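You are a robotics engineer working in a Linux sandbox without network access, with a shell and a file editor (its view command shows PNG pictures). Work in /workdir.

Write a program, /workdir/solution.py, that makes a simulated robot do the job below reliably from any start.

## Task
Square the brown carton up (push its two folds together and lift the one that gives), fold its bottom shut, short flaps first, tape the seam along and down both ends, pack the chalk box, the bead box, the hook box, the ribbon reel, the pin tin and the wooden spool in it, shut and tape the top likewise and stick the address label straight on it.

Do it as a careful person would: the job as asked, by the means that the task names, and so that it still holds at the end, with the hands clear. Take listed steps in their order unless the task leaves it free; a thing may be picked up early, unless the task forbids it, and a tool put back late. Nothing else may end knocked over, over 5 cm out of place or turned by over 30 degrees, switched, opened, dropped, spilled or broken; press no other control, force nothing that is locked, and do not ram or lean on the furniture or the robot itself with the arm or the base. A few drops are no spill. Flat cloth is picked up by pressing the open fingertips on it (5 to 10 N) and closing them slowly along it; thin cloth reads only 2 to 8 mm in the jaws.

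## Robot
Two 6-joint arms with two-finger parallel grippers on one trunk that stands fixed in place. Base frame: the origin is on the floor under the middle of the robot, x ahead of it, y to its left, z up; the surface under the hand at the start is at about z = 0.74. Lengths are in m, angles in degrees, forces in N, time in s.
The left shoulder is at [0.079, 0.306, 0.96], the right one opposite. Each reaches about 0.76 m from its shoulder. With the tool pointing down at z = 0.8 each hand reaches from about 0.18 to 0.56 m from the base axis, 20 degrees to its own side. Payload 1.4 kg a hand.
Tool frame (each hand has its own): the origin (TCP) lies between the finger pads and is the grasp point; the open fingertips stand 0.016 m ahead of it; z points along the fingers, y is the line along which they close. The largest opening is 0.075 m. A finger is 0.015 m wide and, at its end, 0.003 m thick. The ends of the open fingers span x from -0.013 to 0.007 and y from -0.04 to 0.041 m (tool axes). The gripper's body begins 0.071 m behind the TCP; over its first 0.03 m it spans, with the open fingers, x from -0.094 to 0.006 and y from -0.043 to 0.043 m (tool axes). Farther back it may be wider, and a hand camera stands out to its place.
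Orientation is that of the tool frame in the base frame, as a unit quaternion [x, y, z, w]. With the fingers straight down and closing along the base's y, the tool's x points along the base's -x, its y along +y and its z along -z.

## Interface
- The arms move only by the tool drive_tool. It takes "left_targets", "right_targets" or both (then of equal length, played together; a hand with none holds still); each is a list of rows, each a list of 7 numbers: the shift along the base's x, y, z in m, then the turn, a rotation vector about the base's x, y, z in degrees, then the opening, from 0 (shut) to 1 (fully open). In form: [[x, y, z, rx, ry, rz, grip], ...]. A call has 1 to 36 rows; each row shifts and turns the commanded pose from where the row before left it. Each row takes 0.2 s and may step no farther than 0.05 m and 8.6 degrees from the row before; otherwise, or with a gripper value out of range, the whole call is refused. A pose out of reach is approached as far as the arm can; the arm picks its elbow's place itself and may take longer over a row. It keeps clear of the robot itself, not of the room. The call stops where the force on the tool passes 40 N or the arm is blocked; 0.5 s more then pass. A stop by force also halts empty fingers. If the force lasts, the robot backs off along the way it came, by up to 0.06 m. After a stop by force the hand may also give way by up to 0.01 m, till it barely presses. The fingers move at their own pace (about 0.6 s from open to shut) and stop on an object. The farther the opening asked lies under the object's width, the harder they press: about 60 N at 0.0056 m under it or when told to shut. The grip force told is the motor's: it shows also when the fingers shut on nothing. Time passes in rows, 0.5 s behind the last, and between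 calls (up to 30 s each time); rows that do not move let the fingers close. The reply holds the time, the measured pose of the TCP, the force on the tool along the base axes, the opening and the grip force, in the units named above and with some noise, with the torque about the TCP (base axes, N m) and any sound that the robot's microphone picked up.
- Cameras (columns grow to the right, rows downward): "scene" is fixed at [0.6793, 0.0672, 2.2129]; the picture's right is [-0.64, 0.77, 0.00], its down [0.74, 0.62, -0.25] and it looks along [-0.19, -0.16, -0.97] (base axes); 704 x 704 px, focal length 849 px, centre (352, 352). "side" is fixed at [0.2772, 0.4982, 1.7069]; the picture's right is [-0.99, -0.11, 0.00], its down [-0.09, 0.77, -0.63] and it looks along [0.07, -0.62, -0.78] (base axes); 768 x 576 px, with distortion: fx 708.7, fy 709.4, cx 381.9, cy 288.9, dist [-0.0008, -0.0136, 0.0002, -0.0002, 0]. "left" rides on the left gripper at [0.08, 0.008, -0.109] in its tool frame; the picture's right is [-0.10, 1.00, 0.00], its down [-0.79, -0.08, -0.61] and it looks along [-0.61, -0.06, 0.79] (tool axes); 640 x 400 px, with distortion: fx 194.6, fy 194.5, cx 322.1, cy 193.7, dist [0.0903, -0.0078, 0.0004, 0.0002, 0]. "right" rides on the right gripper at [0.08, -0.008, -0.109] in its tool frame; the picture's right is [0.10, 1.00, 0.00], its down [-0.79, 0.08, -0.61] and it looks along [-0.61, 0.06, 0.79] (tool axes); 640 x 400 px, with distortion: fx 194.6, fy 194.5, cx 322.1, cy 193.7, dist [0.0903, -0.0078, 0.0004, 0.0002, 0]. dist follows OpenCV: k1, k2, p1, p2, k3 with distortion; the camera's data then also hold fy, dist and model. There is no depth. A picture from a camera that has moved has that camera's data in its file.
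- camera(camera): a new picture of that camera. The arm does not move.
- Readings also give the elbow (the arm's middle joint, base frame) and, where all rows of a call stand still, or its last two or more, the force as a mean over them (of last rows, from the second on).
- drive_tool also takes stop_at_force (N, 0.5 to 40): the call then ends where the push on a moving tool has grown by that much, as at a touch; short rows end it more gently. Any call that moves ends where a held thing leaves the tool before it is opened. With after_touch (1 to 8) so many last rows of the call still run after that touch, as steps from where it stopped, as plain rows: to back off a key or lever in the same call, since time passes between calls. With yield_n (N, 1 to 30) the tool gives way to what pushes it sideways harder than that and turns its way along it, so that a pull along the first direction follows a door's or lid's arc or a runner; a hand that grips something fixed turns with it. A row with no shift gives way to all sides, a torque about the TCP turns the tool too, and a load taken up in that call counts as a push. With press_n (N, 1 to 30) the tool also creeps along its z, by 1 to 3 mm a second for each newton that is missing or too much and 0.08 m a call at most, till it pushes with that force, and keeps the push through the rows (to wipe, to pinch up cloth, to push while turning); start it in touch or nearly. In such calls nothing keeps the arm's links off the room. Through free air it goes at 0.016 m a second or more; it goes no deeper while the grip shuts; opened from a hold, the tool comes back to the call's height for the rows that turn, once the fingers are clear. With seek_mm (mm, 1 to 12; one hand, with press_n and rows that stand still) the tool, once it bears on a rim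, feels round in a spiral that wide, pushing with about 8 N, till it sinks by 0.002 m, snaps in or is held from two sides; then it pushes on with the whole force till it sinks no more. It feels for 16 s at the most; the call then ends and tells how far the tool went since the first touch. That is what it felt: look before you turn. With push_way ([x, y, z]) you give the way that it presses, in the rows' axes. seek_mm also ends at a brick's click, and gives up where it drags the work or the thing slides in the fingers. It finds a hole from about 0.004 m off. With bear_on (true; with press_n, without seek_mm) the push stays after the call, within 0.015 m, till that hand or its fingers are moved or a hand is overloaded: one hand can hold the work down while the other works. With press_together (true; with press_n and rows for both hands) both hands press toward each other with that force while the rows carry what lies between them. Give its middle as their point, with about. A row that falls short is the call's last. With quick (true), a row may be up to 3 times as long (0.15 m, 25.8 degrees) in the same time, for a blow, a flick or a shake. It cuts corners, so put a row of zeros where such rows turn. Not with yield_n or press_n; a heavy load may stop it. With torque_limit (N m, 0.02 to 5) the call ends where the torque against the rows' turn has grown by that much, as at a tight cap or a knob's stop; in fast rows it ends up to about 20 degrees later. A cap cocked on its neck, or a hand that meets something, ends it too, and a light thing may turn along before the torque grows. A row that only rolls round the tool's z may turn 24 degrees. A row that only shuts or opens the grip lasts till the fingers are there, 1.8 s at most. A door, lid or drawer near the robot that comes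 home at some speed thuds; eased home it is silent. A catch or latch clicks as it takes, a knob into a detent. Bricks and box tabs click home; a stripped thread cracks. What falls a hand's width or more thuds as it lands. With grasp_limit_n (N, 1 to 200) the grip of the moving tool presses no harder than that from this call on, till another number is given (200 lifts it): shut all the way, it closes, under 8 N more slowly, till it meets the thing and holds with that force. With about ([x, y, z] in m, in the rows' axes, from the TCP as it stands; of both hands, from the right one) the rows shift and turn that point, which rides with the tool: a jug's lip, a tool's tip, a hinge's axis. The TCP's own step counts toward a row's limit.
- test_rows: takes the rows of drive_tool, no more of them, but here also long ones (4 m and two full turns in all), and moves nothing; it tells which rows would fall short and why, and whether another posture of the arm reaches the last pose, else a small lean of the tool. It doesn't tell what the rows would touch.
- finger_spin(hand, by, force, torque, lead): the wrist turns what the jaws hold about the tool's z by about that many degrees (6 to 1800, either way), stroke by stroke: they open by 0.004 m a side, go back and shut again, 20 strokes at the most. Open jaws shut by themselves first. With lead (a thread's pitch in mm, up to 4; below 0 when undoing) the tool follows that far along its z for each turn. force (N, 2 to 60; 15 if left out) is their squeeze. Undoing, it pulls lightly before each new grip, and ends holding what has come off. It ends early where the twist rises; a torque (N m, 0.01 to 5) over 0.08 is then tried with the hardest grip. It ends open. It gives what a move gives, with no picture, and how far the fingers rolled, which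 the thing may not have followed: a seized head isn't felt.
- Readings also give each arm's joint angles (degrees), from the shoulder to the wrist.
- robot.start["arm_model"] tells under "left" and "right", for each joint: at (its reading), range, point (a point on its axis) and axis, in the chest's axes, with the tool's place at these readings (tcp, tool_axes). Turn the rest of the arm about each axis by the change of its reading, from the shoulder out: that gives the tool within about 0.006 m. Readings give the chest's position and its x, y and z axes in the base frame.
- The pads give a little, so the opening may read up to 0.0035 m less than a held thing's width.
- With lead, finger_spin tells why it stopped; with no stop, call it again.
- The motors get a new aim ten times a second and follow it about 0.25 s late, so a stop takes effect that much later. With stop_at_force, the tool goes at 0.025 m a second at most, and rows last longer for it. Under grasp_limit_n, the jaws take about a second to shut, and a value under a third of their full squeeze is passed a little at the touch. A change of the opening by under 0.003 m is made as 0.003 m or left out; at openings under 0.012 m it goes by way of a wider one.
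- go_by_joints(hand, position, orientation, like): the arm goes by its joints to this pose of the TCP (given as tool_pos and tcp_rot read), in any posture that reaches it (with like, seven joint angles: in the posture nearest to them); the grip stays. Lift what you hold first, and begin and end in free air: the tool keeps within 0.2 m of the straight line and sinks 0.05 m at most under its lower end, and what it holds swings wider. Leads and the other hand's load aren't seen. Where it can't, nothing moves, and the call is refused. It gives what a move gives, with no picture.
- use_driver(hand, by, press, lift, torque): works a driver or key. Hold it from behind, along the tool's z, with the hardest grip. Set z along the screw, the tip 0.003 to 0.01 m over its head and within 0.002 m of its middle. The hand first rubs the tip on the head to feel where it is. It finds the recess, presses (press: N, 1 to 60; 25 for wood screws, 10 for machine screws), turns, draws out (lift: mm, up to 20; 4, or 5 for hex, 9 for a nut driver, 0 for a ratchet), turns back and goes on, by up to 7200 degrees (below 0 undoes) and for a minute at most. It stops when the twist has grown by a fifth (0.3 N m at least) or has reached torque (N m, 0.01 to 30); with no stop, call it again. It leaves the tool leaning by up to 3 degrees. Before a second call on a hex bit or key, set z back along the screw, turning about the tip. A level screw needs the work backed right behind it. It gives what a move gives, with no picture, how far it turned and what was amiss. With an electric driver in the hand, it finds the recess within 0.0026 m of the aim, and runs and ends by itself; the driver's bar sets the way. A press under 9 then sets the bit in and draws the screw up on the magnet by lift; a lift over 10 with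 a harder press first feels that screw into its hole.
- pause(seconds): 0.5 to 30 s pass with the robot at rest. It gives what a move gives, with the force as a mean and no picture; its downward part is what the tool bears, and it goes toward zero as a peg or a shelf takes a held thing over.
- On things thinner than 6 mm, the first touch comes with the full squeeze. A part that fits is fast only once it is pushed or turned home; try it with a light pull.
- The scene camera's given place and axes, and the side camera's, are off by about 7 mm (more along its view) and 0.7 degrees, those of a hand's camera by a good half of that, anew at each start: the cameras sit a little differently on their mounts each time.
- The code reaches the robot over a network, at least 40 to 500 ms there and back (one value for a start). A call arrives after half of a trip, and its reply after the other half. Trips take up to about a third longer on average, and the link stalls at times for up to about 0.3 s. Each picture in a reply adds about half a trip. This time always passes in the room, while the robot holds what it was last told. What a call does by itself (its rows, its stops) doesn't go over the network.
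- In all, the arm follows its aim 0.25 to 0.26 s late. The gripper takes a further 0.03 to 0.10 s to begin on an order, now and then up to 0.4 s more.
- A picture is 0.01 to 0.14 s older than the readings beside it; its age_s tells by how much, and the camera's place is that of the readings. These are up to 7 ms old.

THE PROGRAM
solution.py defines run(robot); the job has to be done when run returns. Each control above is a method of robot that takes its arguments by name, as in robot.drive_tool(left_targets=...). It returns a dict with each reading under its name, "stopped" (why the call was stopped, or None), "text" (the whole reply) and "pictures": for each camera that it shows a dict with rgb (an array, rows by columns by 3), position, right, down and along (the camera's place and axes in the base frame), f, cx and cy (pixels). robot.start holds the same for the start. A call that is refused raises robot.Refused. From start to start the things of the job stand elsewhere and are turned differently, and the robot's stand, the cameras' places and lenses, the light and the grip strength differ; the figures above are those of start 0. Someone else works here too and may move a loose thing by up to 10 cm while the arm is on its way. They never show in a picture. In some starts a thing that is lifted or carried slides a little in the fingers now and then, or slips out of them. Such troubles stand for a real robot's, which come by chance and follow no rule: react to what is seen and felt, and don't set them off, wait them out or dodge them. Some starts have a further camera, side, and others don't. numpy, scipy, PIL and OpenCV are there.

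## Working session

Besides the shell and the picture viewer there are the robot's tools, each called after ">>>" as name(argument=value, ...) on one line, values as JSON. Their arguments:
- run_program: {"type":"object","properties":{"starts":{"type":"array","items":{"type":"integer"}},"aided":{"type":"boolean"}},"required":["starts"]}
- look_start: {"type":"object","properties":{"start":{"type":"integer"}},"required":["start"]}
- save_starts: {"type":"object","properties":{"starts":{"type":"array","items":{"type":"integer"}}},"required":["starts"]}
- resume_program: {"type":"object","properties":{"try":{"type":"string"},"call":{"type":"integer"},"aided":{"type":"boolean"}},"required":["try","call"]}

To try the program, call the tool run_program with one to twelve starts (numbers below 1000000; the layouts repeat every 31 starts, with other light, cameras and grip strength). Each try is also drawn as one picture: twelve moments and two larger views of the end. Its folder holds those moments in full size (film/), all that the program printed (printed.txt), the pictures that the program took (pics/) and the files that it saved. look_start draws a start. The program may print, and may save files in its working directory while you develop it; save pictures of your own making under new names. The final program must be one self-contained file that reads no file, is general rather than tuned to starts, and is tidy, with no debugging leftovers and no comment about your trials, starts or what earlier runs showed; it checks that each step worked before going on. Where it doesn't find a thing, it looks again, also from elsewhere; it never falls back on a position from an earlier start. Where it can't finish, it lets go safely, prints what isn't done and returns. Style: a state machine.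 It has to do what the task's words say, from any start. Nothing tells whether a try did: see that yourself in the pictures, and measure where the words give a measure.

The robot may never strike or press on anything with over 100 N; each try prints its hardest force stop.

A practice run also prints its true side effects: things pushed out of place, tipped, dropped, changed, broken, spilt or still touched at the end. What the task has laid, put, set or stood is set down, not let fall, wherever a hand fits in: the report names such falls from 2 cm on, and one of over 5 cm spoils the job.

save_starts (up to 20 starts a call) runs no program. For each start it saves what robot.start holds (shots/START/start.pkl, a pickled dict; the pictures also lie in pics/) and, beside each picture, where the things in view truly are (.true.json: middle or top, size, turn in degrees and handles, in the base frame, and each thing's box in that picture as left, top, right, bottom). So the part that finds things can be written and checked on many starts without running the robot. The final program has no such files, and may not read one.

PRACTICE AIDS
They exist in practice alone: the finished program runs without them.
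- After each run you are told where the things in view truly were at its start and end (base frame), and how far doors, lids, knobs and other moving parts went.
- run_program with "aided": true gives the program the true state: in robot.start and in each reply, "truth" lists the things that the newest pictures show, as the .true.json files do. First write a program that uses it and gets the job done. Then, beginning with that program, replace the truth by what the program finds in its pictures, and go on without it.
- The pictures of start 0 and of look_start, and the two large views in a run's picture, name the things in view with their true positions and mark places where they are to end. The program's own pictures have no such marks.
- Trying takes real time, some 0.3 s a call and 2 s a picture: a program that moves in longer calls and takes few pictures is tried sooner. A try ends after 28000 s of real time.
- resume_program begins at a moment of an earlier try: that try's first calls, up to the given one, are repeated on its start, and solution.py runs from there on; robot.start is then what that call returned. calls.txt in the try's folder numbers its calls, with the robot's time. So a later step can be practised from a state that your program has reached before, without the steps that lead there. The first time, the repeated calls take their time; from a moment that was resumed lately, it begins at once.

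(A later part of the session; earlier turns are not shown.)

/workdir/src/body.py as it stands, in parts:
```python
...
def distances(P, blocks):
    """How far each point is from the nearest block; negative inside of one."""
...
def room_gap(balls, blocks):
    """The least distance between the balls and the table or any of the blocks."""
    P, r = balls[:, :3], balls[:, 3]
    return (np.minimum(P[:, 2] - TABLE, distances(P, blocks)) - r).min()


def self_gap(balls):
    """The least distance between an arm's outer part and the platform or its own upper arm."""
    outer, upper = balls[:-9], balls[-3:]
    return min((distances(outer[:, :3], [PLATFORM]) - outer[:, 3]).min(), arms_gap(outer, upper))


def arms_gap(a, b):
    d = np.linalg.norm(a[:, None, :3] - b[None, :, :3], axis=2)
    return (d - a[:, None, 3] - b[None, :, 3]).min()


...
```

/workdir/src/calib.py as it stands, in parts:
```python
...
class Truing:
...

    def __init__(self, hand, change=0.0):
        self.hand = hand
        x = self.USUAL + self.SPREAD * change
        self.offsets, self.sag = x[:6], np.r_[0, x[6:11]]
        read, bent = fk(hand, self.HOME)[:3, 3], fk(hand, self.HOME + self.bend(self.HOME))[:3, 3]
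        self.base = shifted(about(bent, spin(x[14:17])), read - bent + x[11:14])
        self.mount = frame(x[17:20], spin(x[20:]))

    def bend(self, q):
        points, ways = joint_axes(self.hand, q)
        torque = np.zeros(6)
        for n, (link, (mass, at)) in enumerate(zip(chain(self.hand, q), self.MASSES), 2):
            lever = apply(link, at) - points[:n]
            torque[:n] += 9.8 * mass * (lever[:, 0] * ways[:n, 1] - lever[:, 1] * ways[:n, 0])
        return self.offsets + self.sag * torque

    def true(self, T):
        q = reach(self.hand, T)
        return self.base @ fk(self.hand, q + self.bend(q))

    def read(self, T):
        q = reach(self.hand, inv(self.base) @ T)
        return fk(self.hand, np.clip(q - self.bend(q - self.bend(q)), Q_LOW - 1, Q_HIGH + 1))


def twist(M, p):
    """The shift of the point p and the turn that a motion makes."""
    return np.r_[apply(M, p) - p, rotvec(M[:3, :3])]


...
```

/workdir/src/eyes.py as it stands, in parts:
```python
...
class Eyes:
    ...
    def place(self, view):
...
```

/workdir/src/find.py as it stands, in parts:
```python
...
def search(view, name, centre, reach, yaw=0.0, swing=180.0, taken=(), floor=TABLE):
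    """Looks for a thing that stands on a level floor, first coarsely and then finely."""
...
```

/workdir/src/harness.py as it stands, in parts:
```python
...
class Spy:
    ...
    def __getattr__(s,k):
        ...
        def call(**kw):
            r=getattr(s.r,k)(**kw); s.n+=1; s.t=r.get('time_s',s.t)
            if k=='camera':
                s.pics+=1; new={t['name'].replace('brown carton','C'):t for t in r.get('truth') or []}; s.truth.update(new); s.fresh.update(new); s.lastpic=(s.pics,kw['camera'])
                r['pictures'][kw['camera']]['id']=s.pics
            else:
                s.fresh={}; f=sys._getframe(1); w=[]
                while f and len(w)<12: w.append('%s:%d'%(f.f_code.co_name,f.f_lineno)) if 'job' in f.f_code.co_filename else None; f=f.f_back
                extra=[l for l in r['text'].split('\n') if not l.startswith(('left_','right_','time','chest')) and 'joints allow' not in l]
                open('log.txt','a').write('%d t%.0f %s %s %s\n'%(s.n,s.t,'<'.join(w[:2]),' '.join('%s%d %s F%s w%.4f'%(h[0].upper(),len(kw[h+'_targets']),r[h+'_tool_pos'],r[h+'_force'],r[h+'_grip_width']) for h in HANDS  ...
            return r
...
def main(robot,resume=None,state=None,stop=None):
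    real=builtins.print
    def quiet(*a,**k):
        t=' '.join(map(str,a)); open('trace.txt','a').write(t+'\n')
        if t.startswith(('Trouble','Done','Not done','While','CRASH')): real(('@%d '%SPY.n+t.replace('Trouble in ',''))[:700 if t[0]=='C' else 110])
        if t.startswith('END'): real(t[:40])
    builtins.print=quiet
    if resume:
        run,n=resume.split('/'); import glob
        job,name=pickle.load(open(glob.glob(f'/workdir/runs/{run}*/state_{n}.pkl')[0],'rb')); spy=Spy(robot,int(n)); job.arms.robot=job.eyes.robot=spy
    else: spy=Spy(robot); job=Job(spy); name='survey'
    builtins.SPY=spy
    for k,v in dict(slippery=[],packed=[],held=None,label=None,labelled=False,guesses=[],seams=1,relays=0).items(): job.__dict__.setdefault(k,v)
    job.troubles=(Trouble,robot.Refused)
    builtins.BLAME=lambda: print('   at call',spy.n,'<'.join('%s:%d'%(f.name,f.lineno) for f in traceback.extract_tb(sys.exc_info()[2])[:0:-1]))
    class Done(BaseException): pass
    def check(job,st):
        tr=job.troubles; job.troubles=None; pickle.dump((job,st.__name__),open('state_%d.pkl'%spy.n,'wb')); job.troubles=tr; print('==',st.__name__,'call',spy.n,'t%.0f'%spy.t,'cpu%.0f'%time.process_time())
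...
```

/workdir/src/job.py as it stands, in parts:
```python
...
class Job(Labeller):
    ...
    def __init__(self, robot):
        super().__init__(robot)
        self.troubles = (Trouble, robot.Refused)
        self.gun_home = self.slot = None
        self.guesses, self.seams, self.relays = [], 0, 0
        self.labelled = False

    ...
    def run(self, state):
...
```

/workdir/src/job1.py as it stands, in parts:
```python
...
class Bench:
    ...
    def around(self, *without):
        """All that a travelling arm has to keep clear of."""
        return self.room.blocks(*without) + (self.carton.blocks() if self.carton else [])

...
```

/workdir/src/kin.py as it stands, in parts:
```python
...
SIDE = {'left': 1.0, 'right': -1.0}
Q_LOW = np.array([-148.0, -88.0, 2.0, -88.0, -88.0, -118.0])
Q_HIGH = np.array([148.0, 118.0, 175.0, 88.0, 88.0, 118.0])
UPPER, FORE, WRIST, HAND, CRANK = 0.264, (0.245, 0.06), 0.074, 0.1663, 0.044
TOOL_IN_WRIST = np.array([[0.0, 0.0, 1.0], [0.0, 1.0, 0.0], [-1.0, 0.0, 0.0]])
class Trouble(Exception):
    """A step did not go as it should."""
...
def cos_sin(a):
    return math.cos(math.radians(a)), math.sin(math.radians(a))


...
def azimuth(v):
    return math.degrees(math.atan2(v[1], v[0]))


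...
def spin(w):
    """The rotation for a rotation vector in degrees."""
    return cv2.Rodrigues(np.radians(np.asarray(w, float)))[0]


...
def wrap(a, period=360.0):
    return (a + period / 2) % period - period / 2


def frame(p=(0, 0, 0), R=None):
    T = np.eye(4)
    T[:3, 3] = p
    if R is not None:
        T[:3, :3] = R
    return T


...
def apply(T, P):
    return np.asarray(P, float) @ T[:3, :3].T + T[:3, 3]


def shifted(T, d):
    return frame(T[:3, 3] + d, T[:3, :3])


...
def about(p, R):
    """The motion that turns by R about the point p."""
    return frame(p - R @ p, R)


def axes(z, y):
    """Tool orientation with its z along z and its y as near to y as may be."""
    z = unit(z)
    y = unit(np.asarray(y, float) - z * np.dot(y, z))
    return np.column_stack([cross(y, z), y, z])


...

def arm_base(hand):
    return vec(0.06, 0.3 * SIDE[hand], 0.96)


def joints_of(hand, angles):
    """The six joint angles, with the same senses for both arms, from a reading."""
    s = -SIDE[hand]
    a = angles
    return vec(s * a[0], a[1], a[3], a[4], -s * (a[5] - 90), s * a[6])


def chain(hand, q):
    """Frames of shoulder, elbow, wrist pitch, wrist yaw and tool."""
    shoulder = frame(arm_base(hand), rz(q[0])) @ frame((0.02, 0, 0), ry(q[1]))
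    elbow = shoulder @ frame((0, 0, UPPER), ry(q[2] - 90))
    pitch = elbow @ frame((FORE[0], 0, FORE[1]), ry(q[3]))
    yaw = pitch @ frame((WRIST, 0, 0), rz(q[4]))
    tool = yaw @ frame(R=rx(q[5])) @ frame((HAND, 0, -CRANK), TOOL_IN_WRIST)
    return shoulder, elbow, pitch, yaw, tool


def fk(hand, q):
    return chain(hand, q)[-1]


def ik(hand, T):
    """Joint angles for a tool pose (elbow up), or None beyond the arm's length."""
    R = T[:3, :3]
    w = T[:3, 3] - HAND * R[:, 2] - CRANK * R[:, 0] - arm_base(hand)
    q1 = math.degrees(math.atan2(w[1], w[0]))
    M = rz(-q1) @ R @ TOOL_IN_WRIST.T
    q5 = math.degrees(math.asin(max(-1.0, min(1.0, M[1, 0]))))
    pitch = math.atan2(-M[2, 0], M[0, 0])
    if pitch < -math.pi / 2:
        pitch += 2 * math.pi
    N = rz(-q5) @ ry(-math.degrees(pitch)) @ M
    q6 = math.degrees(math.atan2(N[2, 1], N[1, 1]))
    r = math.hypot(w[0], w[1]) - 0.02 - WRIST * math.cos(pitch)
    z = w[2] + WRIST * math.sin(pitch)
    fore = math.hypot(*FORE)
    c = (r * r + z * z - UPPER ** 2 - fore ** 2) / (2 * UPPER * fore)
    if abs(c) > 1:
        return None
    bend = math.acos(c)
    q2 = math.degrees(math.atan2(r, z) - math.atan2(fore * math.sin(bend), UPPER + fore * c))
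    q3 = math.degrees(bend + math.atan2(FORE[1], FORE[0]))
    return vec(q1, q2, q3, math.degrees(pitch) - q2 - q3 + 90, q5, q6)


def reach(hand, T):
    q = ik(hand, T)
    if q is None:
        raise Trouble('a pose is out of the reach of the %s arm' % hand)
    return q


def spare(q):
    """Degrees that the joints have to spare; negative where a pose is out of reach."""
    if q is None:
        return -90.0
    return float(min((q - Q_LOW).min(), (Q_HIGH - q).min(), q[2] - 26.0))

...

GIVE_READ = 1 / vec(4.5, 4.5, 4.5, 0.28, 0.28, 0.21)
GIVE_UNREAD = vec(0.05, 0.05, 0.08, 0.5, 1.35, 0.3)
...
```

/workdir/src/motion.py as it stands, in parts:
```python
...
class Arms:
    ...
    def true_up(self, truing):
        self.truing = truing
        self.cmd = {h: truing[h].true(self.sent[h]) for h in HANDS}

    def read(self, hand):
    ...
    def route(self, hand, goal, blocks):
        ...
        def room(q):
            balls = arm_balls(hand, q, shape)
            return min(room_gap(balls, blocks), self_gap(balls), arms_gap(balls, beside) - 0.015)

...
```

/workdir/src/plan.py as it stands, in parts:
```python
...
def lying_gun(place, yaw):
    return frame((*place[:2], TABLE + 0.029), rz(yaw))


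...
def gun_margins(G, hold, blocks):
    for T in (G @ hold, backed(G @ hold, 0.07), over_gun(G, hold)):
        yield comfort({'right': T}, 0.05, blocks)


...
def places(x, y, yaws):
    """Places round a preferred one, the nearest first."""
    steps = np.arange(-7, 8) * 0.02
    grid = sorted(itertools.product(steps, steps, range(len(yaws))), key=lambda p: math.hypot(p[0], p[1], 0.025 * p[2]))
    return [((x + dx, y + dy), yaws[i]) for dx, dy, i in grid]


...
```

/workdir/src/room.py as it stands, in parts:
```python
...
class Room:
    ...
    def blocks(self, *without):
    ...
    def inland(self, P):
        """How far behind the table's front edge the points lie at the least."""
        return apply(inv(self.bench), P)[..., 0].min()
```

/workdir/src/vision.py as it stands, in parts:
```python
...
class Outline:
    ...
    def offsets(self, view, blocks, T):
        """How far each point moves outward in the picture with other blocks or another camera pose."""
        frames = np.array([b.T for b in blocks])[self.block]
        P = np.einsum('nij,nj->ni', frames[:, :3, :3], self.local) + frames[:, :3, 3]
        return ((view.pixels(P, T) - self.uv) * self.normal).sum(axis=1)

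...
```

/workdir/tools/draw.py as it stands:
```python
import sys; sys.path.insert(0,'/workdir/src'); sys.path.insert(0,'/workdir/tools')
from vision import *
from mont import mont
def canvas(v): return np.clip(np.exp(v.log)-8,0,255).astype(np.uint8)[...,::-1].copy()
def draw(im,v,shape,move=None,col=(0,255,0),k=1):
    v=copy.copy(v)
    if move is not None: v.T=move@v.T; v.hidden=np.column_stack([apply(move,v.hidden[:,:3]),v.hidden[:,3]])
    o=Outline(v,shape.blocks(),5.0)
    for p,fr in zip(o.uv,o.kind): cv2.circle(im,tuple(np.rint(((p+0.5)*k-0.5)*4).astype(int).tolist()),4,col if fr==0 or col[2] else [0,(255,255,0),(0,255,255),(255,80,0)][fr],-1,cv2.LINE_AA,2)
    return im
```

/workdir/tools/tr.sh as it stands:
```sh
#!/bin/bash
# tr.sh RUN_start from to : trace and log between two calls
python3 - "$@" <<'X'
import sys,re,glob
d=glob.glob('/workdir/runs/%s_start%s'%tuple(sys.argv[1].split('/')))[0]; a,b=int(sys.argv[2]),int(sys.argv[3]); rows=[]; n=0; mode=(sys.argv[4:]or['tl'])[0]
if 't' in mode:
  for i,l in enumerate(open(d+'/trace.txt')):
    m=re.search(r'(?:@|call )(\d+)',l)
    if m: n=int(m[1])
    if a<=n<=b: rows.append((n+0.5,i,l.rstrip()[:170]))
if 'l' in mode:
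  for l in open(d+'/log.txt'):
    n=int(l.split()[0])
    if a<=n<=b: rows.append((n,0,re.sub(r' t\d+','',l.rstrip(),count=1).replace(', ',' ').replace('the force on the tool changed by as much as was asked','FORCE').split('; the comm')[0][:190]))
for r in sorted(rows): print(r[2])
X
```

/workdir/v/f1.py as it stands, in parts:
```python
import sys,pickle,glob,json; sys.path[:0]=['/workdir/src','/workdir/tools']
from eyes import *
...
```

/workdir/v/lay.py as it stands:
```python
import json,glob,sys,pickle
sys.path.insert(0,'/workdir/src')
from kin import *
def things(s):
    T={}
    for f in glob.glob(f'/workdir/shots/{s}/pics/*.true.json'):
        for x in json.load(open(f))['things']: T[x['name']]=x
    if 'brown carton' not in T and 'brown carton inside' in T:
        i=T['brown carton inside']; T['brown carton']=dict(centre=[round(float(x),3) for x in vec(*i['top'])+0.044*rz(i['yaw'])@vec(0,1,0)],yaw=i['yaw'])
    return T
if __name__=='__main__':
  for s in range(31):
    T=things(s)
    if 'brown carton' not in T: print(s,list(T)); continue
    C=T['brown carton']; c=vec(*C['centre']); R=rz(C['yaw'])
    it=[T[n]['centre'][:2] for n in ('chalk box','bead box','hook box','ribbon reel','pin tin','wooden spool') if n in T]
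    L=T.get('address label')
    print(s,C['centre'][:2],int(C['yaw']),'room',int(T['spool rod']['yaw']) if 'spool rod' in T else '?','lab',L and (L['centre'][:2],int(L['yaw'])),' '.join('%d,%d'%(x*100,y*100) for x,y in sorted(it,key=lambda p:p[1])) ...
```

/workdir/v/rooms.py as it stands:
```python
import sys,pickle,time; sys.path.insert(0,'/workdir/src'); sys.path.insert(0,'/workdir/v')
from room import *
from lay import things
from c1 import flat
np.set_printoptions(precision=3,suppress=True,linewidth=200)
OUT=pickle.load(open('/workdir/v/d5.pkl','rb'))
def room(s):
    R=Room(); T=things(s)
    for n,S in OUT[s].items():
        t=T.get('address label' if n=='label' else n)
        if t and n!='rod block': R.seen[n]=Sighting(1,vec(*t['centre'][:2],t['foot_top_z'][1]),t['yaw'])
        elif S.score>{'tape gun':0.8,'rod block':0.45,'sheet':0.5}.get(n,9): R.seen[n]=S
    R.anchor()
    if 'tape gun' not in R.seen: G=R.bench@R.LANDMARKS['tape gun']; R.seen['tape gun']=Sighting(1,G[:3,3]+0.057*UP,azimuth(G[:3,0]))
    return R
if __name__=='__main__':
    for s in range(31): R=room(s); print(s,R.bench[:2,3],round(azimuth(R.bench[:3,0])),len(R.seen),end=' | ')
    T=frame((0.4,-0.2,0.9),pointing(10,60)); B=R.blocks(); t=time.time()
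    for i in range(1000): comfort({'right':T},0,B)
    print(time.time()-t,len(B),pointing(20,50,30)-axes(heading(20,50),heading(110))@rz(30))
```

```bash
cd /workdir; cat > tools/ed.py <<'X'
"""usage: from ed import sub"""
def sub(f,a,b,n=1):
    p='/workdir/src/'+f+'.py'; s=open(p).read()
    assert s.count(a)>=1 and (n==0 or s.count(a)==n),(f,s.count(a),a[:70])
    open(p,'w').write(s.replace(a,b))
def span(f,a,z,b):
    """replace from a up to (not including) z; z=None: to the end"""
    p='/workdir/src/'+f+'.py'; s=open(p).read(); assert s.count(a)==1,(f,s.count(a),a)
    i=s.index(a); j=len(s) if z is None else s.index(z,i+len(a))
    open(p,'w').write(s[:i]+b+s[j:])
X
cat > /tmp/e1.py <<'X'
import sys; sys.path.insert(0,'/workdir/tools')
from ed import *
span('kin','def arm_base(hand):','def joints_of','''# Where the arms stand by their readings, and where they truly do once that has been measured.
READ_BASES = {hand: frame((0.06, 0.3 * SIDE[hand], 0.96)) for hand in HANDS}
BASES = dict(READ_BASES)


def arm_base(hand):
    return BASES[hand][:3, 3]


''')
sub('kin','def chain(hand, q):','def chain(base, q):')
sub('kin','shoulder = frame(arm_base(hand), rz(q[0])) @','shoulder = base @ frame(R=rz(q[0])) @')
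span('kin','def fk(hand, q):','GIVE_READ =','''def fk(hand, q):
    return chain(BASES[hand], q)[-1]


def solve(base, T):
    """Joint angles (elbow up) that take the tool to a pose or as near as may be, and by how much it falls short."""
    R = base[:3, :3].T @ T[:3, :3]
    w = (T[:3, 3] - base[:3, 3]) @ base[:3, :3] - HAND * R[:, 2] - CRANK * R[:, 0]
    q1 = azimuth(w)
    M = rz(-q1) @ R @ TOOL_IN_WRIST.T
    pitch = math.atan2(-M[2, 0], M[0, 0])
    q5, q6 = math.degrees(math.asin(max(-1.0, min(1.0, M[1, 0])))), math.degrees(math.atan2(-M[1, 2], M[1, 1]))
    r = math.hypot(w[0], w[1]) - 0.02 - WRIST * math.cos(pitch)
    z = w[2] + WRIST * math.sin(pitch)
    fore, far = math.hypot(*FORE), math.hypot(r, z)
    c = max(-1.0, (min(far, STRETCH) ** 2 - UPPER ** 2 - fore ** 2) / (2 * UPPER * fore))
    bend = math.acos(c)
    q2 = math.degrees(math.atan2(r, z) - math.atan2(fore * math.sin(bend), UPPER + fore * c))
    q3 = math.degrees(bend + math.atan2(FORE[1], FORE[0]))
    return vec(q1, q2, q3, wrap(math.degrees(pitch) - q2 - q3 + 90), q5, q6), far - STRETCH


def ik(hand, T):
    """Joint angles for a tool pose, or None beyond the arm's length."""
    q, short = solve(BASES[hand], T)
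    return None if short > 0 else q


def reach(hand, T):
    q, short = solve(BASES[hand], T)
    if short > 0.015:
        raise Trouble('a pose is out of the reach of the %s arm' % hand)
    return q


def wrist_radius(q):
    """How far the wrist stands out from the axis of the first joint."""
    (_, upper), (c, s), (hand, _) = cos_sin(q[1]), cos_sin(q[1] + q[2] - 90), cos_sin(q[1] + q[2] + q[3] - 90)
    return 0.02 + UPPER * upper + FORE[0] * c + FORE[1] * s + WRIST * hand


def spare(q):
    """Degrees that the joints have to spare; negative where a pose is out of reach."""
    if q is None:
        return -90.0
    return float(min((q - Q_LOW).min(), (Q_HIGH - q).min(), q[2] - 26.0, 500 * (wrist_radius(q) - 0.07)))


def joint_axes(hand, q):
    """A point on the axis of each joint, and the axes."""
    shoulder, elbow, pitch, yaw, _ = chain(BASES[hand], q)
    points = [arm_base(hand)] + [T[:3, 3] for T in (shoulder, elbow, pitch, yaw, yaw)]
    return np.array(points), np.array([UP, shoulder[:3, 1], elbow[:3, 1], pitch[:3, 1], yaw[:3, 2], yaw[:3, 0]])


''')
sub('kin','UPPER, FORE, WRIST, HAND, CRANK = 0.264, (0.245, 0.06), 0.074, 0.1663, 0.044','UPPER, FORE, WRIST, HAND, CRANK, STRETCH = 0.264, (0.245, 0.06), 0.074, 0.1663, 0.044, 0.5157')
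sub('body','chain(hand, q)','chain(BASES[hand], q)')
span('calib','    def __init__(self, hand, change=0.0):','def twist','''    def __init__(self, hand, change=0.0):
        self.hand = hand
        x = self.USUAL + self.SPREAD * change
        self.offsets, self.sag = x[:6], np.r_[0, x[6:11]]
        read, bent = (chain(READ_BASES[hand], q)[-1][:3, 3] for q in (self.HOME, self.HOME + self.bend(self.HOME)))
        self.base = shifted(about(bent, spin(x[14:17])), read - bent + x[11:14])
        self.mount = frame(x[17:20], spin(x[20:]))

    def bend(self, q):
        links = chain(READ_BASES[self.hand], q)
        points = np.array([T[:3, 3] for T in (links[0], *links[:4], links[3])])
        ways = np.array([UP, *[T[:3, 1] for T in links[:3]], links[3][:3, 2], links[3][:3, 0]])
        torque = np.zeros(6)
        for n, (link, (mass, at)) in enumerate(zip(links, self.MASSES), 2):
            lever = apply(link, at) - points[:n]
            torque[:n] += 9.8 * mass * (lever[:, 0] * ways[:n, 1] - lever[:, 1] * ways[:n, 0])
        return self.offsets + self.sag * torque

    def true(self, T):
        q = solve(READ_BASES[self.hand], T)[0]
        return self.base @ chain(READ_BASES[self.hand], q + self.bend(q))[-1]

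    def read(self, T):
        q = solve(self.base @ READ_BASES[self.hand], T)[0]
        q = np.clip(q - self.bend(q - self.bend(q)), Q_LOW - 1, Q_HIGH + 1)
        return chain(READ_BASES[self.hand], q)[-1]


''')
sub('kin','Q_LOW = np.array([-148.0, -88.0, 2.0,','Q_LOW = np.array([-148.0, -88.0, 21.0,')
sub('motion','''        self.truing = truing
''','''        self.truing = truing
        BASES.update({h: truing[h].base @ READ_BASES[h] for h in HANDS})
''')
sub('motion','return min(room_gap(balls, blocks), self_gap(balls), arms_gap(balls, beside) - 0.015)','return min(room_gap(balls, blocks), self_gap(balls), arms_gap(balls, beside) - 0.015, wrist_radius(q) - 0.07)')
sub('harness',"job.arms.robot=job.eyes.robot=spy","job.arms.robot=job.eyes.robot=spy; BASES.update({h:job.arms.truing[h].base@READ_BASES[h] for h in HANDS})")
sub('harness',"                s.fresh={}; f=","                pickle.dump((s.n,k,kw,{a:b for a,b in r.items() if a not in('pictures','truth','text')}),open('calls.pkl','ab'))\n                s.fresh={}; f=")
X
python3 /tmp/e1.py; cat > v/ld.py <<'X'
import sys,pickle,glob,time; sys.path.insert(0,'/workdir/src'); sys.path.insert(0,'/workdir/v')
from job import *
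np.set_printoptions(precision=3,suppress=True,linewidth=200)
def load(run,n):
    r,s=run.split('/'); d=f'/workdir/runs/{r}_start{s}'
    n=max(k for k in (int(f.split('_')[-1][:-4]) for f in glob.glob(d+'/state_*.pkl')) if k<=n)
    job,name=pickle.load(open(f'{d}/state_{n}.pkl','rb')); BASES.update({h:job.arms.truing[h].base@READ_BASES[h] for h in HANDS}); job.at=(n,name); return job
def stream(p):
    f=open(p,'rb')
    while True:
        try: yield pickle.load(f)
        except EOFError: return
X
cat > /tmp/t.py <<'X'
import sys; sys.path.insert(0,'/workdir/v')
from ld import *
for s in (0,1,2,4,5,6,7,8):
    j=load(f'094/{s}',100); print(s,[np.round((BASES[h]-READ_BASES[h])[:3,3]*1000) for h in HANDS],[np.round(j.arms.truing[h].offsets[3:],1) for h in HANDS])
rng=np.random.default_rng(0); e=0
for i in range(2000):
    q=rng.uniform(Q_LOW,Q_HIGH)
    if spare(q)>0: e=max(e,np.abs(ik('left',fk('left',q))-q).max())
print(e)
X
python3 /tmp/t.py; tools/tr.sh 094/6 225 330 t | cut -c1-150 | head -24
```

```text
0 [array([ 7., -0., -3.]), array([ 5.,  3., -1.])] [array([ 1.2,  0.3, -1.3]), array([ 0.6, -0.5, -1.9])]
1 [array([10., -4., -4.]), array([ 5., -4., -3.])] [array([2.5, 0.6, 4. ]), array([0.6, 1. , 1.9])]
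2 [array([-23.,   2.,   5.]), array([11., -1., -5.])] [array([-6.6, -1.3, -0.3]), array([ 2.3,  1.1, -1.4])]
4 [array([ 9.,  3., -2.]), array([12.,  6., -5.])] [array([ 1.1, -1.4, -0.5]), array([ 2.7, -2.5, -1.1])]
5 [array([18., -2., -7.]), array([ 0., -1., -2.])] [array([4.1, 1. , 0.5]), array([-0.6,  0.2, -0.9])]
6 [array([13.,  3., -4.]), array([-11.,  -2.,  -1.])] [array([ 2.2, -2.4,  1.6]), array([-2.7,  0.6,  0.5])]
7 [array([ 4., -1., -3.]), array([23., -6., -8.])] [array([0.9, 0.4, 1.3]), array([4.9, 2.1, 0.4])]
8 [array([15., -1., -4.]), array([17.,  3., -4.])] [array([3.2, 0.1, 0.7]), array([ 3.5, -0.8, -2.3])]
1.2363443602225743e-12
  fit@228 slr (0.460 -0.200 -77) sk88 L94 R91 N-1 F-1 sup0.83 n507 | [-1  1  0] y-77.0 t90 sk87 bB-1 fB-2 lB92 lT1 rB87
    trial [ 0.0012  0.0009  0.0034  0.0104 -2.0067 -0.1535] [-0.2  0.6  3.3]
  peek@234 [-33  56 -12] y-52.0 t93 sk89 bB-1 fB83 lB90 lT1 rB89
  fit@241 slr (0.477 -0.225 -53) sk88 L91 R89 N43 F-2 sup0.89 n590 | [-1  0  0] y-52.0 t90 sk87 bB-1 fB42 lB89 lT1 rB88
    bend F ('left', 10, 0.098, -1)
  fit@245 slr (0.477 -0.224 -53) sk88 L91 R88 N43 F-2 sup0.90 n562 | [-1  1  0] y-52.0 t90 sk87 bB-1 fB42 lB89 lT1 rB88
    trial [-0.002  -0.0008  0.0008 -2.1321  1.5316 -0.4017] [-0.5  0.6  2.5]
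  peek@251 [-3  1 -2] y-52.0 t88 sk87 bB83 fB42 lB90 lT1 rB90
  fit@258 slr (0.481 -0.222 -52) sk88 L90 R90 N42 F43 sup0.88 n582 | [-1  1  0] y-51.0 t90 sk88 bB42 fB42 lB88 lT1 rB88
== take_gun call 258 t421 cpu31
  see@260 tape gun right 0.80 [-5 -1] -1
  peek@263 [-1  1  0] y-51.0 t90 sk88 bB42 lB88
  peek@265 [-1  1  0] y-51.0 t90 sk88 bB42 lB88 rB88 gun err(uvw) [ 6  0 -2] y13.0 t0 | est y12 t1
Trouble in take_gun: there is no room to turn the tape gun round
   at call 265 required:12<take_gun:130
  fit@271 sl (0.480 -0.223 -52) sk88 L89 R90 N43 F41 sup0.84 n369 | [-2  0  0] y-51.0 t90 sk88 bB42 lB88 rB88
  fit@271 sl (0.480 -0.223 -52) sk88 L89 R90 N43 F41 sup0.84 n369 | [-2  0  0] y-51.0 t90 sk88 bB42 lB88 rB88
== take_gun call 272 t444 cpu33
Trouble in take_gun: there is no room to turn the tape gun round
   at call 272 required:12<take_gun:130
  fit@278 sl (0.480 -0.223 -52) sk88 L88 R90 N43 F41 sup0.83 n368 | [-2  1  0] y-51.0 t90 sk88 bB42 lB88 rB88
  fit@278 sl (0.480 -0.223 -52) sk88 L88 R90 N43 F41 sup0.83 n368 | [-2  1  0] y-51.0 t90 sk88 bB42 lB88 rB88
== take_gun call 279 t459 cpu35
Trouble in take_gun: there is no room to turn the tape gun round
```

```bash
cd /workdir; for s in 0 4 5 7; do echo start $s; grep -h "gun err\|rips" runs/094_start$s/trace.txt | sed 's/peek\(@[0-9]*\).*gun err(uvw)/\1/' | tr -s ' ' | tr '\n' ';'; echo; done; tools/tr.sh 094/4 808 816 t | cut -c1-150;  tools/tr.sh 094/4 900 925 | cut -c1-170
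```

```text
start 0
 @283 [ 3 -2 -2] y3.0 t0 | est y3 t0; @286 [ 3 -1 -2] y30.0 t1 | est y30 t1; @296 [ 1 -1 -1] y30.0 t1 | est y29 t1; @314 [-3 2 -4] y-71.0 t89 | est y-94 t89; @322 [ 1 5 -3] y-51.0 t90 | est y-50 t89; @328 [-1 0 -5] y-52.0 t90 | est y-52 t89; rips [3] [3] [7] [3]; @341 [ 1 -2 0] y30.0 t1 | est y30 t1; @850 [-1 -2 0] y30.0 t1 | est y30 t1; @869 [1 0 1] y17.0 t0 | est y17 t1; @886 [-5 3 -3] y-97.0 t89 | est y-143 t89; @894 [-1 6 -2] y-53.0 t89 | est y-52 t89; @900 [-3 0 -3] y-53.0 t89 | est y-54 t89; rips [3] [3] [8] [3]; @913 [ 1 -2 2] y30.0 t1 | est y30 t1; @923 [ 2 -1 -3] y30.0 t0 | est y30 t0; @926 [ 3 -2 -2] y2.0 t1 | est y2 t1;
start 4
 @257 [ 0 -3 -1] y9.0 t0 | est y9 t0; @260 [-1 -2 0] y30.0 t1 | est y30 t1; @270 [-1 -1 0] y30.0 t0 | est y30 t1; @287 [-5 6 0] y-70.0 t89 | est y-90 t89; @295 [-3 7 1] y-51.0 t89 | est y-50 t89; @301 [-4 2 0] y-52.0 t89 | est y-52 t89; rips [3] [3] [7] [3]; @315 [ 0 -1 1] y31.0 t1 | est y30 t1; @775 [ 0 -1 -3] y31.0 t5 | est y31 t1; @792 [-2 6 -4] y2.0 t94 | est y-61 t90; @800 [ 0 7 -2] y-47.0 t92 | est y-53 t89; @806 [-3 1 -4] y-48.0 t92 | est y-54 t89; rips [3] [2] [7] [3]; @839 [-3 6 -4] y4.0 t94 | est y-66 t90; @847 [ 0 6 -2] y-47.0 t92 | est y-52 t89; @853 [-3 1 -4] y-48.0 t92 | est y-54 t89; rips [3] [2] [9] [3]; @866 [ 5 -1 -1] y31.0 t3 | est y30 t1; @876 [ 0 -1 -1] y30.0 t0 | est y30 t0; @879 [ 2 -1 0] y7.0 t1 | est y6 t0;
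start 5
 @289 [ 3 1 -1] y7.0 t0 | est y7 t0; @292 [3 1 0] y29.0 t1 | est y30 t1; @306 [-1 2 0] y27.0 t0 | est y28 t1; @323 [-4 1 -6] y20.0 t93 | est y-101 t89; @331 [-3 4 -5] y-47.0 t92 | est y-51 t89; @337 [-5 -2 -5] y-49.0 t91 | est y-54 t89; rips [3] [3] [7] [3]; @351 [ 0 2 -2] y30.0 t3 | est y30 t1;
start 7
 @267 [-2 3 -1] y12.0 t0 | est y12 t0; @270 [-1 3 0] y29.0 t1 | est y30 t1; @280 [-1 4 1] y29.0 t0 | est y29 t1; @298 [-4 4 -1] y-4.0 t92 | est y-64 t90; @306 [-4 7 -2] y-50.0 t90 | est y-52 t89; @312 [-7 3 -5] y-51.0 t91 | est y-54 t89; rips [3] [3] [8] [2]; @333 [2 4 1] y38.0 t3 | est y38 t3; @775 [-1 4 3] y38.0 t0 | est y38 t1; @792 [-4 4 3] y-86.0 t89 | est y-97 t89; @800 [-3 6 2] y-58.0 t89 | est y-57 t89; @806 [-7 2 -1] y-59.0 t89 | est y-59 t89; rips [3] [3] [7] [3]; @819 [0 5 4] y38.0 t0 | est y38 t1; @829 [2 3 1] y38.0 t0 | est y38 t0; @832 [0 3 1] y7.0 t0 | est y6 t0;
  fit@815 sl (0.479 -0.211 -52) sk93 L87 R90 N50 F47 sup0.83 n284 | [-3  5  2] y-52.0 t90 sk88 lT90
  fit@815 sl (0.479 -0.210 -52) sk93 L90 R90 N93 F89 sup0.87 n254 | [-3  5  2] y-52.0 t90 sk88 lT90
Trouble in tape: the tape does not hold the flaps down
   at call 815 tape:139
900 peel:25<stick_label:209 L3 [0.6265 0.0034 0.9486] F[-1.0 0.5 -1.4] w0.0003
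901 go:37<lay_label:43 L25 [0.4379 -0.1571 0.9384] F[0.7 -0.4 0.4] w0.0003
  fit@904 slr (0.479 -0.213 -52) sk93 L90 R88 N97 F89 sup0.74 n338 | [-3  4  2] y-52.0 t90 sk88 bT90 fT90 lB90 lT90 rT90
905 see_label:30<lay_label:45 R5 [0.3911 -0.2438 1.0628] F[-0.1 -0.5 0.7] w0.0499
  see@907 hanging label scene 0.49 [ 26 -38] 82
  see@907 hanging label right 0.55 [-7  3] 103
    hanging label 0.5506 [-0.0091  0.0046  0.    ] 8.7681
908 lay_label:47<stick_label:210 R5 [0.4824 -0.2877 0.9297] F[-1.8 -0.1 0.5] w0.0000
909 lay_label:48<stick_label:210 L25 [0.4305 -0.2006 0.8723] F[3.0 -1.4 2.4] w0.0003
  peek@910 [-3  4  2] y-52.0 t90 sk88 bT90 fT90 lB90 lT90 rT90
Trouble in stick_label: stopped in row 1 (right hand): the force on the tool passed its limit at 40 N (the readings are from after the stop); the commanded pose is now th
911 lay_label:50<stick_label:210 R16 [0.4623 -0.26 0.8682] F[-1.5 -2.0 20.0] w0.0000
912 lay_label:52<stick_label:210 L1 [0.4308 -0.2004 0.8719] F[-2.1 3.3 0.0] w0.0124 stops so far: 1 the hardest at 40 N stopped in row 1 (right hand): the force on the to
   at call 912 run:107<grip:128<lay_label:52<stick_label:210
913 free_hands:229<regroup:238 L3 [0.4309 -0.2004 0.8718] F[-1.0 2.0 -0.3] w0.0124 stops so far: 1 the hardest at 40 N
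914 free_hands:229<regroup:238 R3 [0.4712 -0.2585 0.8751] F[-0.7 0.5 -1.2] w0.0000 stops so far: 1 the hardest at 40 N
915 free_hands:231<regroup:238 L3 [0.4306 -0.1993 0.8991] F[2.7 -1.5 -0.6] w0.0124 stops so far: 1 the hardest at 40 N
916 free_hands:231<regroup:238 R3 [0.4815 -0.2579 0.9135] F[-2.3 -0.3 -1.0] w0.0000 stops so far: 1 the hardest at 40 N
917 park:30<free_hands:234 R10 [0.3187 -0.2749 1.2064] F[-0.1 -0.8 1.2] w0.0000 stops so far: 1 the hardest at 40 N
918 park:30<free_hands:234 L23 [0.3028 0.4171 1.0782] F[1.2 0.3 0.8] w0.0124 stops so far: 1 the hardest at 40 N
919 locate:154<regroup:242 L13 [0.4323 0.0606 0.9651] F[-1.5 -0.2 0.7] w0.0124 stops so far: 1 the hardest at 40 N
920 locate:154<regroup:242 R7 [0.3279 -0.3135 0.9923] F[0.6 -0.9 0.5] w0.0000 stops so far: 1 the hardest at 40 N
  fit@923 slr (0.480 -0.211 -52) sk93 L87 R91 N89 F89 sup0.78 n403 | [-2  4  2] y-52.0 t90 sk88 bT90 lT90 rT90
  fit@923 slr (0.480 -0.211 -52) sk93 L81 R88 N90 F89 sup0.79 n410 | [-2  4  2] y-52.0 t90 sk88 bT90 lT90 rT90
== stick_label call 924 t1634 cpu67
== smooth_label call 924 t1634 cpu67
925 park:30<smooth_label:214 L13 [0.3043 0.4147 1.0758] F[0.7 0.9 1.2] w0.0124 stops so far: 1 the hardest at 40 N
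```

```bash
cd /workdir; grep "touch_table\|pin_lower" runs/094_start8/log.txt | head -8 | sed 's/; the comm.*//; s/, / /g' | cut -c1-140; for s in 0 1 2 4 5 6 7 8; do python3 - $s <<'X'
import re,sys,numpy as np
F=[]
for l in open('/workdir/runs/094_start%s/log.txt'%sys.argv[1]):
    if re.search(r' (go|park|locate|go_both|true_up):',l):
        F+=[eval(m) for m in re.findall(r'F(\[[^]]*\])',l)]
F=np.abs(np.array(F)); print(sys.argv[1],len(F),np.percentile(F,[50,95,100],axis=0).round(1).tolist())
X
done; ls runs/094_start4/pics | tail -32 | head -14 | tr '\n' ' '
```

```text
39 t87 touch_table:21<slide_flat:43 L3 [0.3543 -0.1406 0.7825] F[-1.0 1.3 0.7] w0.0000 
40 t89 touch_table:22<slide_flat:43 L15 [0.3536 -0.1419 0.7697] F[-0.3 0.7 2.7] w0.0000 stopped in row 9 (left hand): the force on the tool 
41 t91 touch_table:21<slide_flat:43 R3 [0.5305 -0.5093 0.7726] F[0.6 -0.8 1.5] w0.0000 
42 t93 touch_table:22<slide_flat:43 R15 [0.5298 -0.5102 0.7621] F[-3.0 0.3 0.0] w0.0000 stopped in row 7 (right hand): the force on the tool
56 t118 touch_table:21<open_up:78 R3 [0.4992 -0.4975 0.7692] F[-1.5 1.5 1.0] w0.0000 
57 t119 touch_table:22<open_up:78 R15 [0.499 -0.497 0.7676] F[3.1 -1.1 2.9] w0.0000 stopped in row 4 (right hand): the force on the tool cha
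78 t164 touch_table:21<open_up:78 R3 [0.5001 -0.4975 0.7699] F[0.4 -1.1 -0.1] w0.0000 
79 t165 touch_table:22<open_up:78 R15 [0.5005 -0.498 0.769] F[-1.5 0.4 0.6] w0.0000 stopped in row 3 (right hand): the force on the tool cha
0 185 [[0.8, 0.7, 0.8], [2.3, 2.1, 2.5], [3.5, 3.9, 5.1]]
1 62 [[0.7, 0.7, 0.7], [2.3, 2.4, 1.9], [4.0, 3.4, 2.0]]
2 92 [[0.6, 0.5, 0.9], [2.3, 1.8, 2.0], [3.2, 3.0, 2.2]]
4 176 [[0.8, 0.7, 0.7], [2.8, 2.2, 3.3], [4.3, 3.7, 6.7]]
5 327 [[0.8, 0.6, 0.7], [2.4, 2.6, 1.9], [3.9, 3.9, 5.7]]
6 67 [[0.6, 0.5, 0.8], [2.4, 1.6, 1.7], [3.3, 2.0, 5.5]]
7 168 [[0.8, 0.7, 0.8], [2.1, 1.7, 3.0], [3.4, 3.7, 5.2]]
8 256 [[0.6, 0.7, 0.7], [3.2, 3.7, 1.8], [4.9, 5.4, 2.5]]
937_left.json 937_left.png 938_right.json 938_right.png 940_scene.json 940_scene.png 941_right.json 941_right.png 944_right.json 944_right.png 955_scene.json 955_scene.png 956_left.json 956_left.png 
```

```bash
cd /workdir; ls runs/094_start4/pics | grep png | tail -26 | head -12 | tr '\n' ' '; cat > tools/m.py <<'X'
"""m.py cols scale file[:l,t,r,b] ... -> v/a.png"""
import sys; from PIL import Image
cols,sc=int(sys.argv[1]),float(sys.argv[2]); ims=[]
for a in sys.argv[3:]:
    f,*c=a.split(':'); im=Image.open(f).convert('RGB')
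    if c: im=im.crop(eval(c[0]))
    s=float(c[1]) if len(c)>1 else sc
    ims.append(im.resize((int(im.width*s),int(im.height*s)),Image.LANCZOS))
w,h=max(i.width for i in ims),max(i.height for i in ims); o=Image.new('RGB',(w*cols,h*((len(ims)+cols-1)//cols)))
for k,i in enumerate(ims): o.paste(i,(k%cols*w,k//cols*h))
o.save('/workdir/v/a.png')
X
```

```text
900_right.png 905_right.png 908_right.png 910_right.png 913_right.png 919_scene.png 921_right.png 924_left.png 929_left.png 936_scene.png 937_left.png 938_right.png 
```

```bash
cd /workdir; cat v/f1.py | head -14; ls runs/094_start4/pics | grep -c png; grep -c camera runs/094_start4/calls.txt
```

```text
import sys,pickle,glob,json; sys.path[:0]=['/workdir/src','/workdir/tools']
from eyes import *
from draw import *
from ortho import loadpic
def loadall(p):
    f=open(p,'rb'); o=[]
    try:
        while 1: o.append(pickle.load(f))
    except EOFError: return o
def pics(d): return [p for p in sorted(glob.glob(d+'/pics/*.png'),key=lambda p:int(p.split('/')[-1].split('_')[0])) if '/000_' not in p]
def mkview(d,r):
    v=View(loadpic(pics(d)[r[0]-1])); v.T,v.hidden,v.spread,v.pivot=r[1:]; v.path=pics(d)[r[0]-1]; return v
def getfit(run,n,k=0):
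    d=glob.glob('/workdir/runs/%s*'%run)[0]
319
315
```

```bash
cd /workdir; cat > tools/pic.py <<'X'
"""pic.py RUN/START CALL... -> paths of the pictures taken at (or last before) these calls"""
import sys,glob
def pic(run,call):
    d='/workdir/runs/%s_start%s'%tuple(run.split('/'))
    P=[p for p in sorted(glob.glob(d+'/pics/*.png'),key=lambda p:int(p.split('/')[-1].split('_')[0])) if '/000_' not in p]
    C=[int(l.split()[0]) for l in open(d+'/calls.txt') if 'camera' in l and l[0].isdigit()]
    C=C[len(C)-len(P):]
    return [p for p,c in zip(P,C) if c<=call][-1]
if __name__=='__main__': print(*[pic(sys.argv[1],int(c)) for c in sys.argv[2:]])
X
python3 tools/m.py 2 1.5 $(python3 tools/pic.py 094/4 906):"(180,150,400,330)":2.2 $(python3 tools/pic.py 094/4 907):"(160,40,480,300)"
```

```text
(no output)
```

View /workdir/v/a.png

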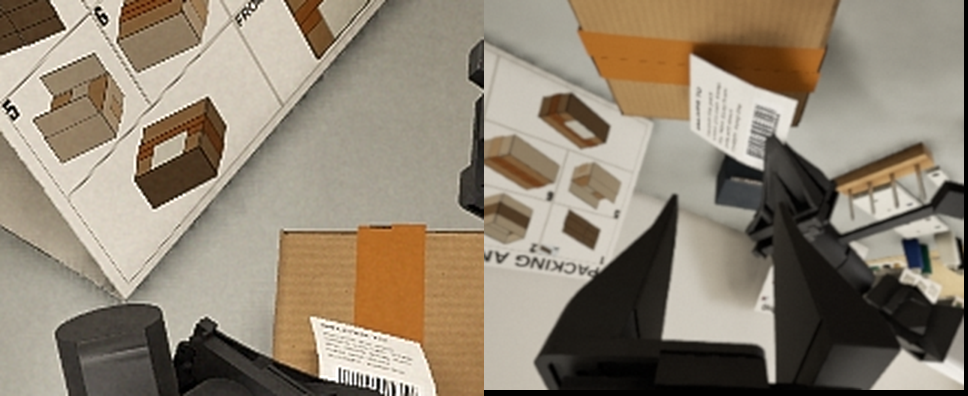

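```bash
cd /workdir; cat > /tmp/t.py <<'X'
import sys; sys.path.insert(0,'/workdir/v')
from ld import *
j=load('094/6',272); home=j.gun_home; B=j.around(); print(home.place,home.yaw,j.room.bench[:2,3],azimuth(j.room.bench[:3,0]))
def ms(spot,B):
    G=lying_gun(*spot); P=apply(G,GUN_BALLS[:,:3])
    return np.array([1000*((distances(P,B)-GUN_BALLS[:,3]).min()-.01),1000*(j.room.inland(P)-.01),*gun_margins(G,WORK_HOLD,B),*gun_margins(G,PLAIN_HOLD,B)])
for BB in (B,j.room.blocks()):
  S=places(home.place[0]-.02,home.place[1]+.02,(14,22,30,38,46,54))
  R=sorted(((ms(s,BB).min(),i) for i,s in enumerate(S)),reverse=True)[:4]
  for m,i in R: print(np.round(S[i][0],3),S[i][1],ms(S[i],BB).round())
from rooms import room
print([ (s,*np.round(room(s).seen['tape gun'].place[:2],2).tolist(),round(room(s).seen['tape gun'].yaw)) for s in range(31)])
X
python3 /tmp/t.py
```

```text
[ 0.45  -0.492  0.797] 9.755936110438757 [ 0.332 -0.635] 2.2830254060494184
[ 0.47  -0.492] 38 [ -2. 100.   7.   5.   1.  46.  36.  31.]
[ 0.51  -0.492] 46 [ -0. 144.  13.  -5.   7.  29.  25.  20.]
[ 0.49  -0.492] 46 [ -7. 124.  14.  -6.   8.  39.  30.  25.]
[ 0.39  -0.512] 30 [ 7. 17.  8. -7.  0. 57. 45. 41.]
[ 0.39  -0.452] 54 [117.  30.  27.  26.  18.  46.  43.  37.]
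[ 0.41  -0.452] 54 [111.  50.  25.  26.  17.  47.  42.  36.]
[ 0.43  -0.452] 54 [92. 70. 23. 27. 15. 48. 40. 34.]
[ 0.39  -0.432] 54 [131.  30.  24.  29.  15.  49.  45.  39.]
[(0, 0.28, -0.66, 1), (1, 0.47, -0.65, 4), (2, 0.48, -0.55, 15), (3, 0.39, -0.49, 6), (4, 0.38, -0.62, 7), (5, 0.38, -0.59, 4), (6, 0.45, -0.49, 10), (7, 0.35, -0.53, 7), (8, 0.44, -0.6, 5), (9, 0.48, -0.6, 10), (10, 0.39, -0.62, 9), (11, 0.47, -0.49, 15), (12, 0.33, -0.57, 2), (13, 0.32, -0.5, 4), (14, 0.38, -0.56, 3), (15, 0.26, -0.67, 3), (16, 0.39, -0.55, 12), (17, 0.4, -0.6, 3), (18, 0.38, -0.52, 9), (19, 0.36, -0.56, 12), (20, 0.3, -0.66, 5), (21, 0.44, -0.64, 12), (22, 0.39, -0.6, 14), (23, 0.3, -0.59, 4), (24, 0.38, -0.53, 4), (25, 0.48, -0.44, 13), (26, 0.42, -0.54, 7), (27, 0.3, -0.67, 5), (28, 0.35, -0.6, 2), (29, 0.37, -0.63, 3), (30, 0.36, -0.47, 12)]
```

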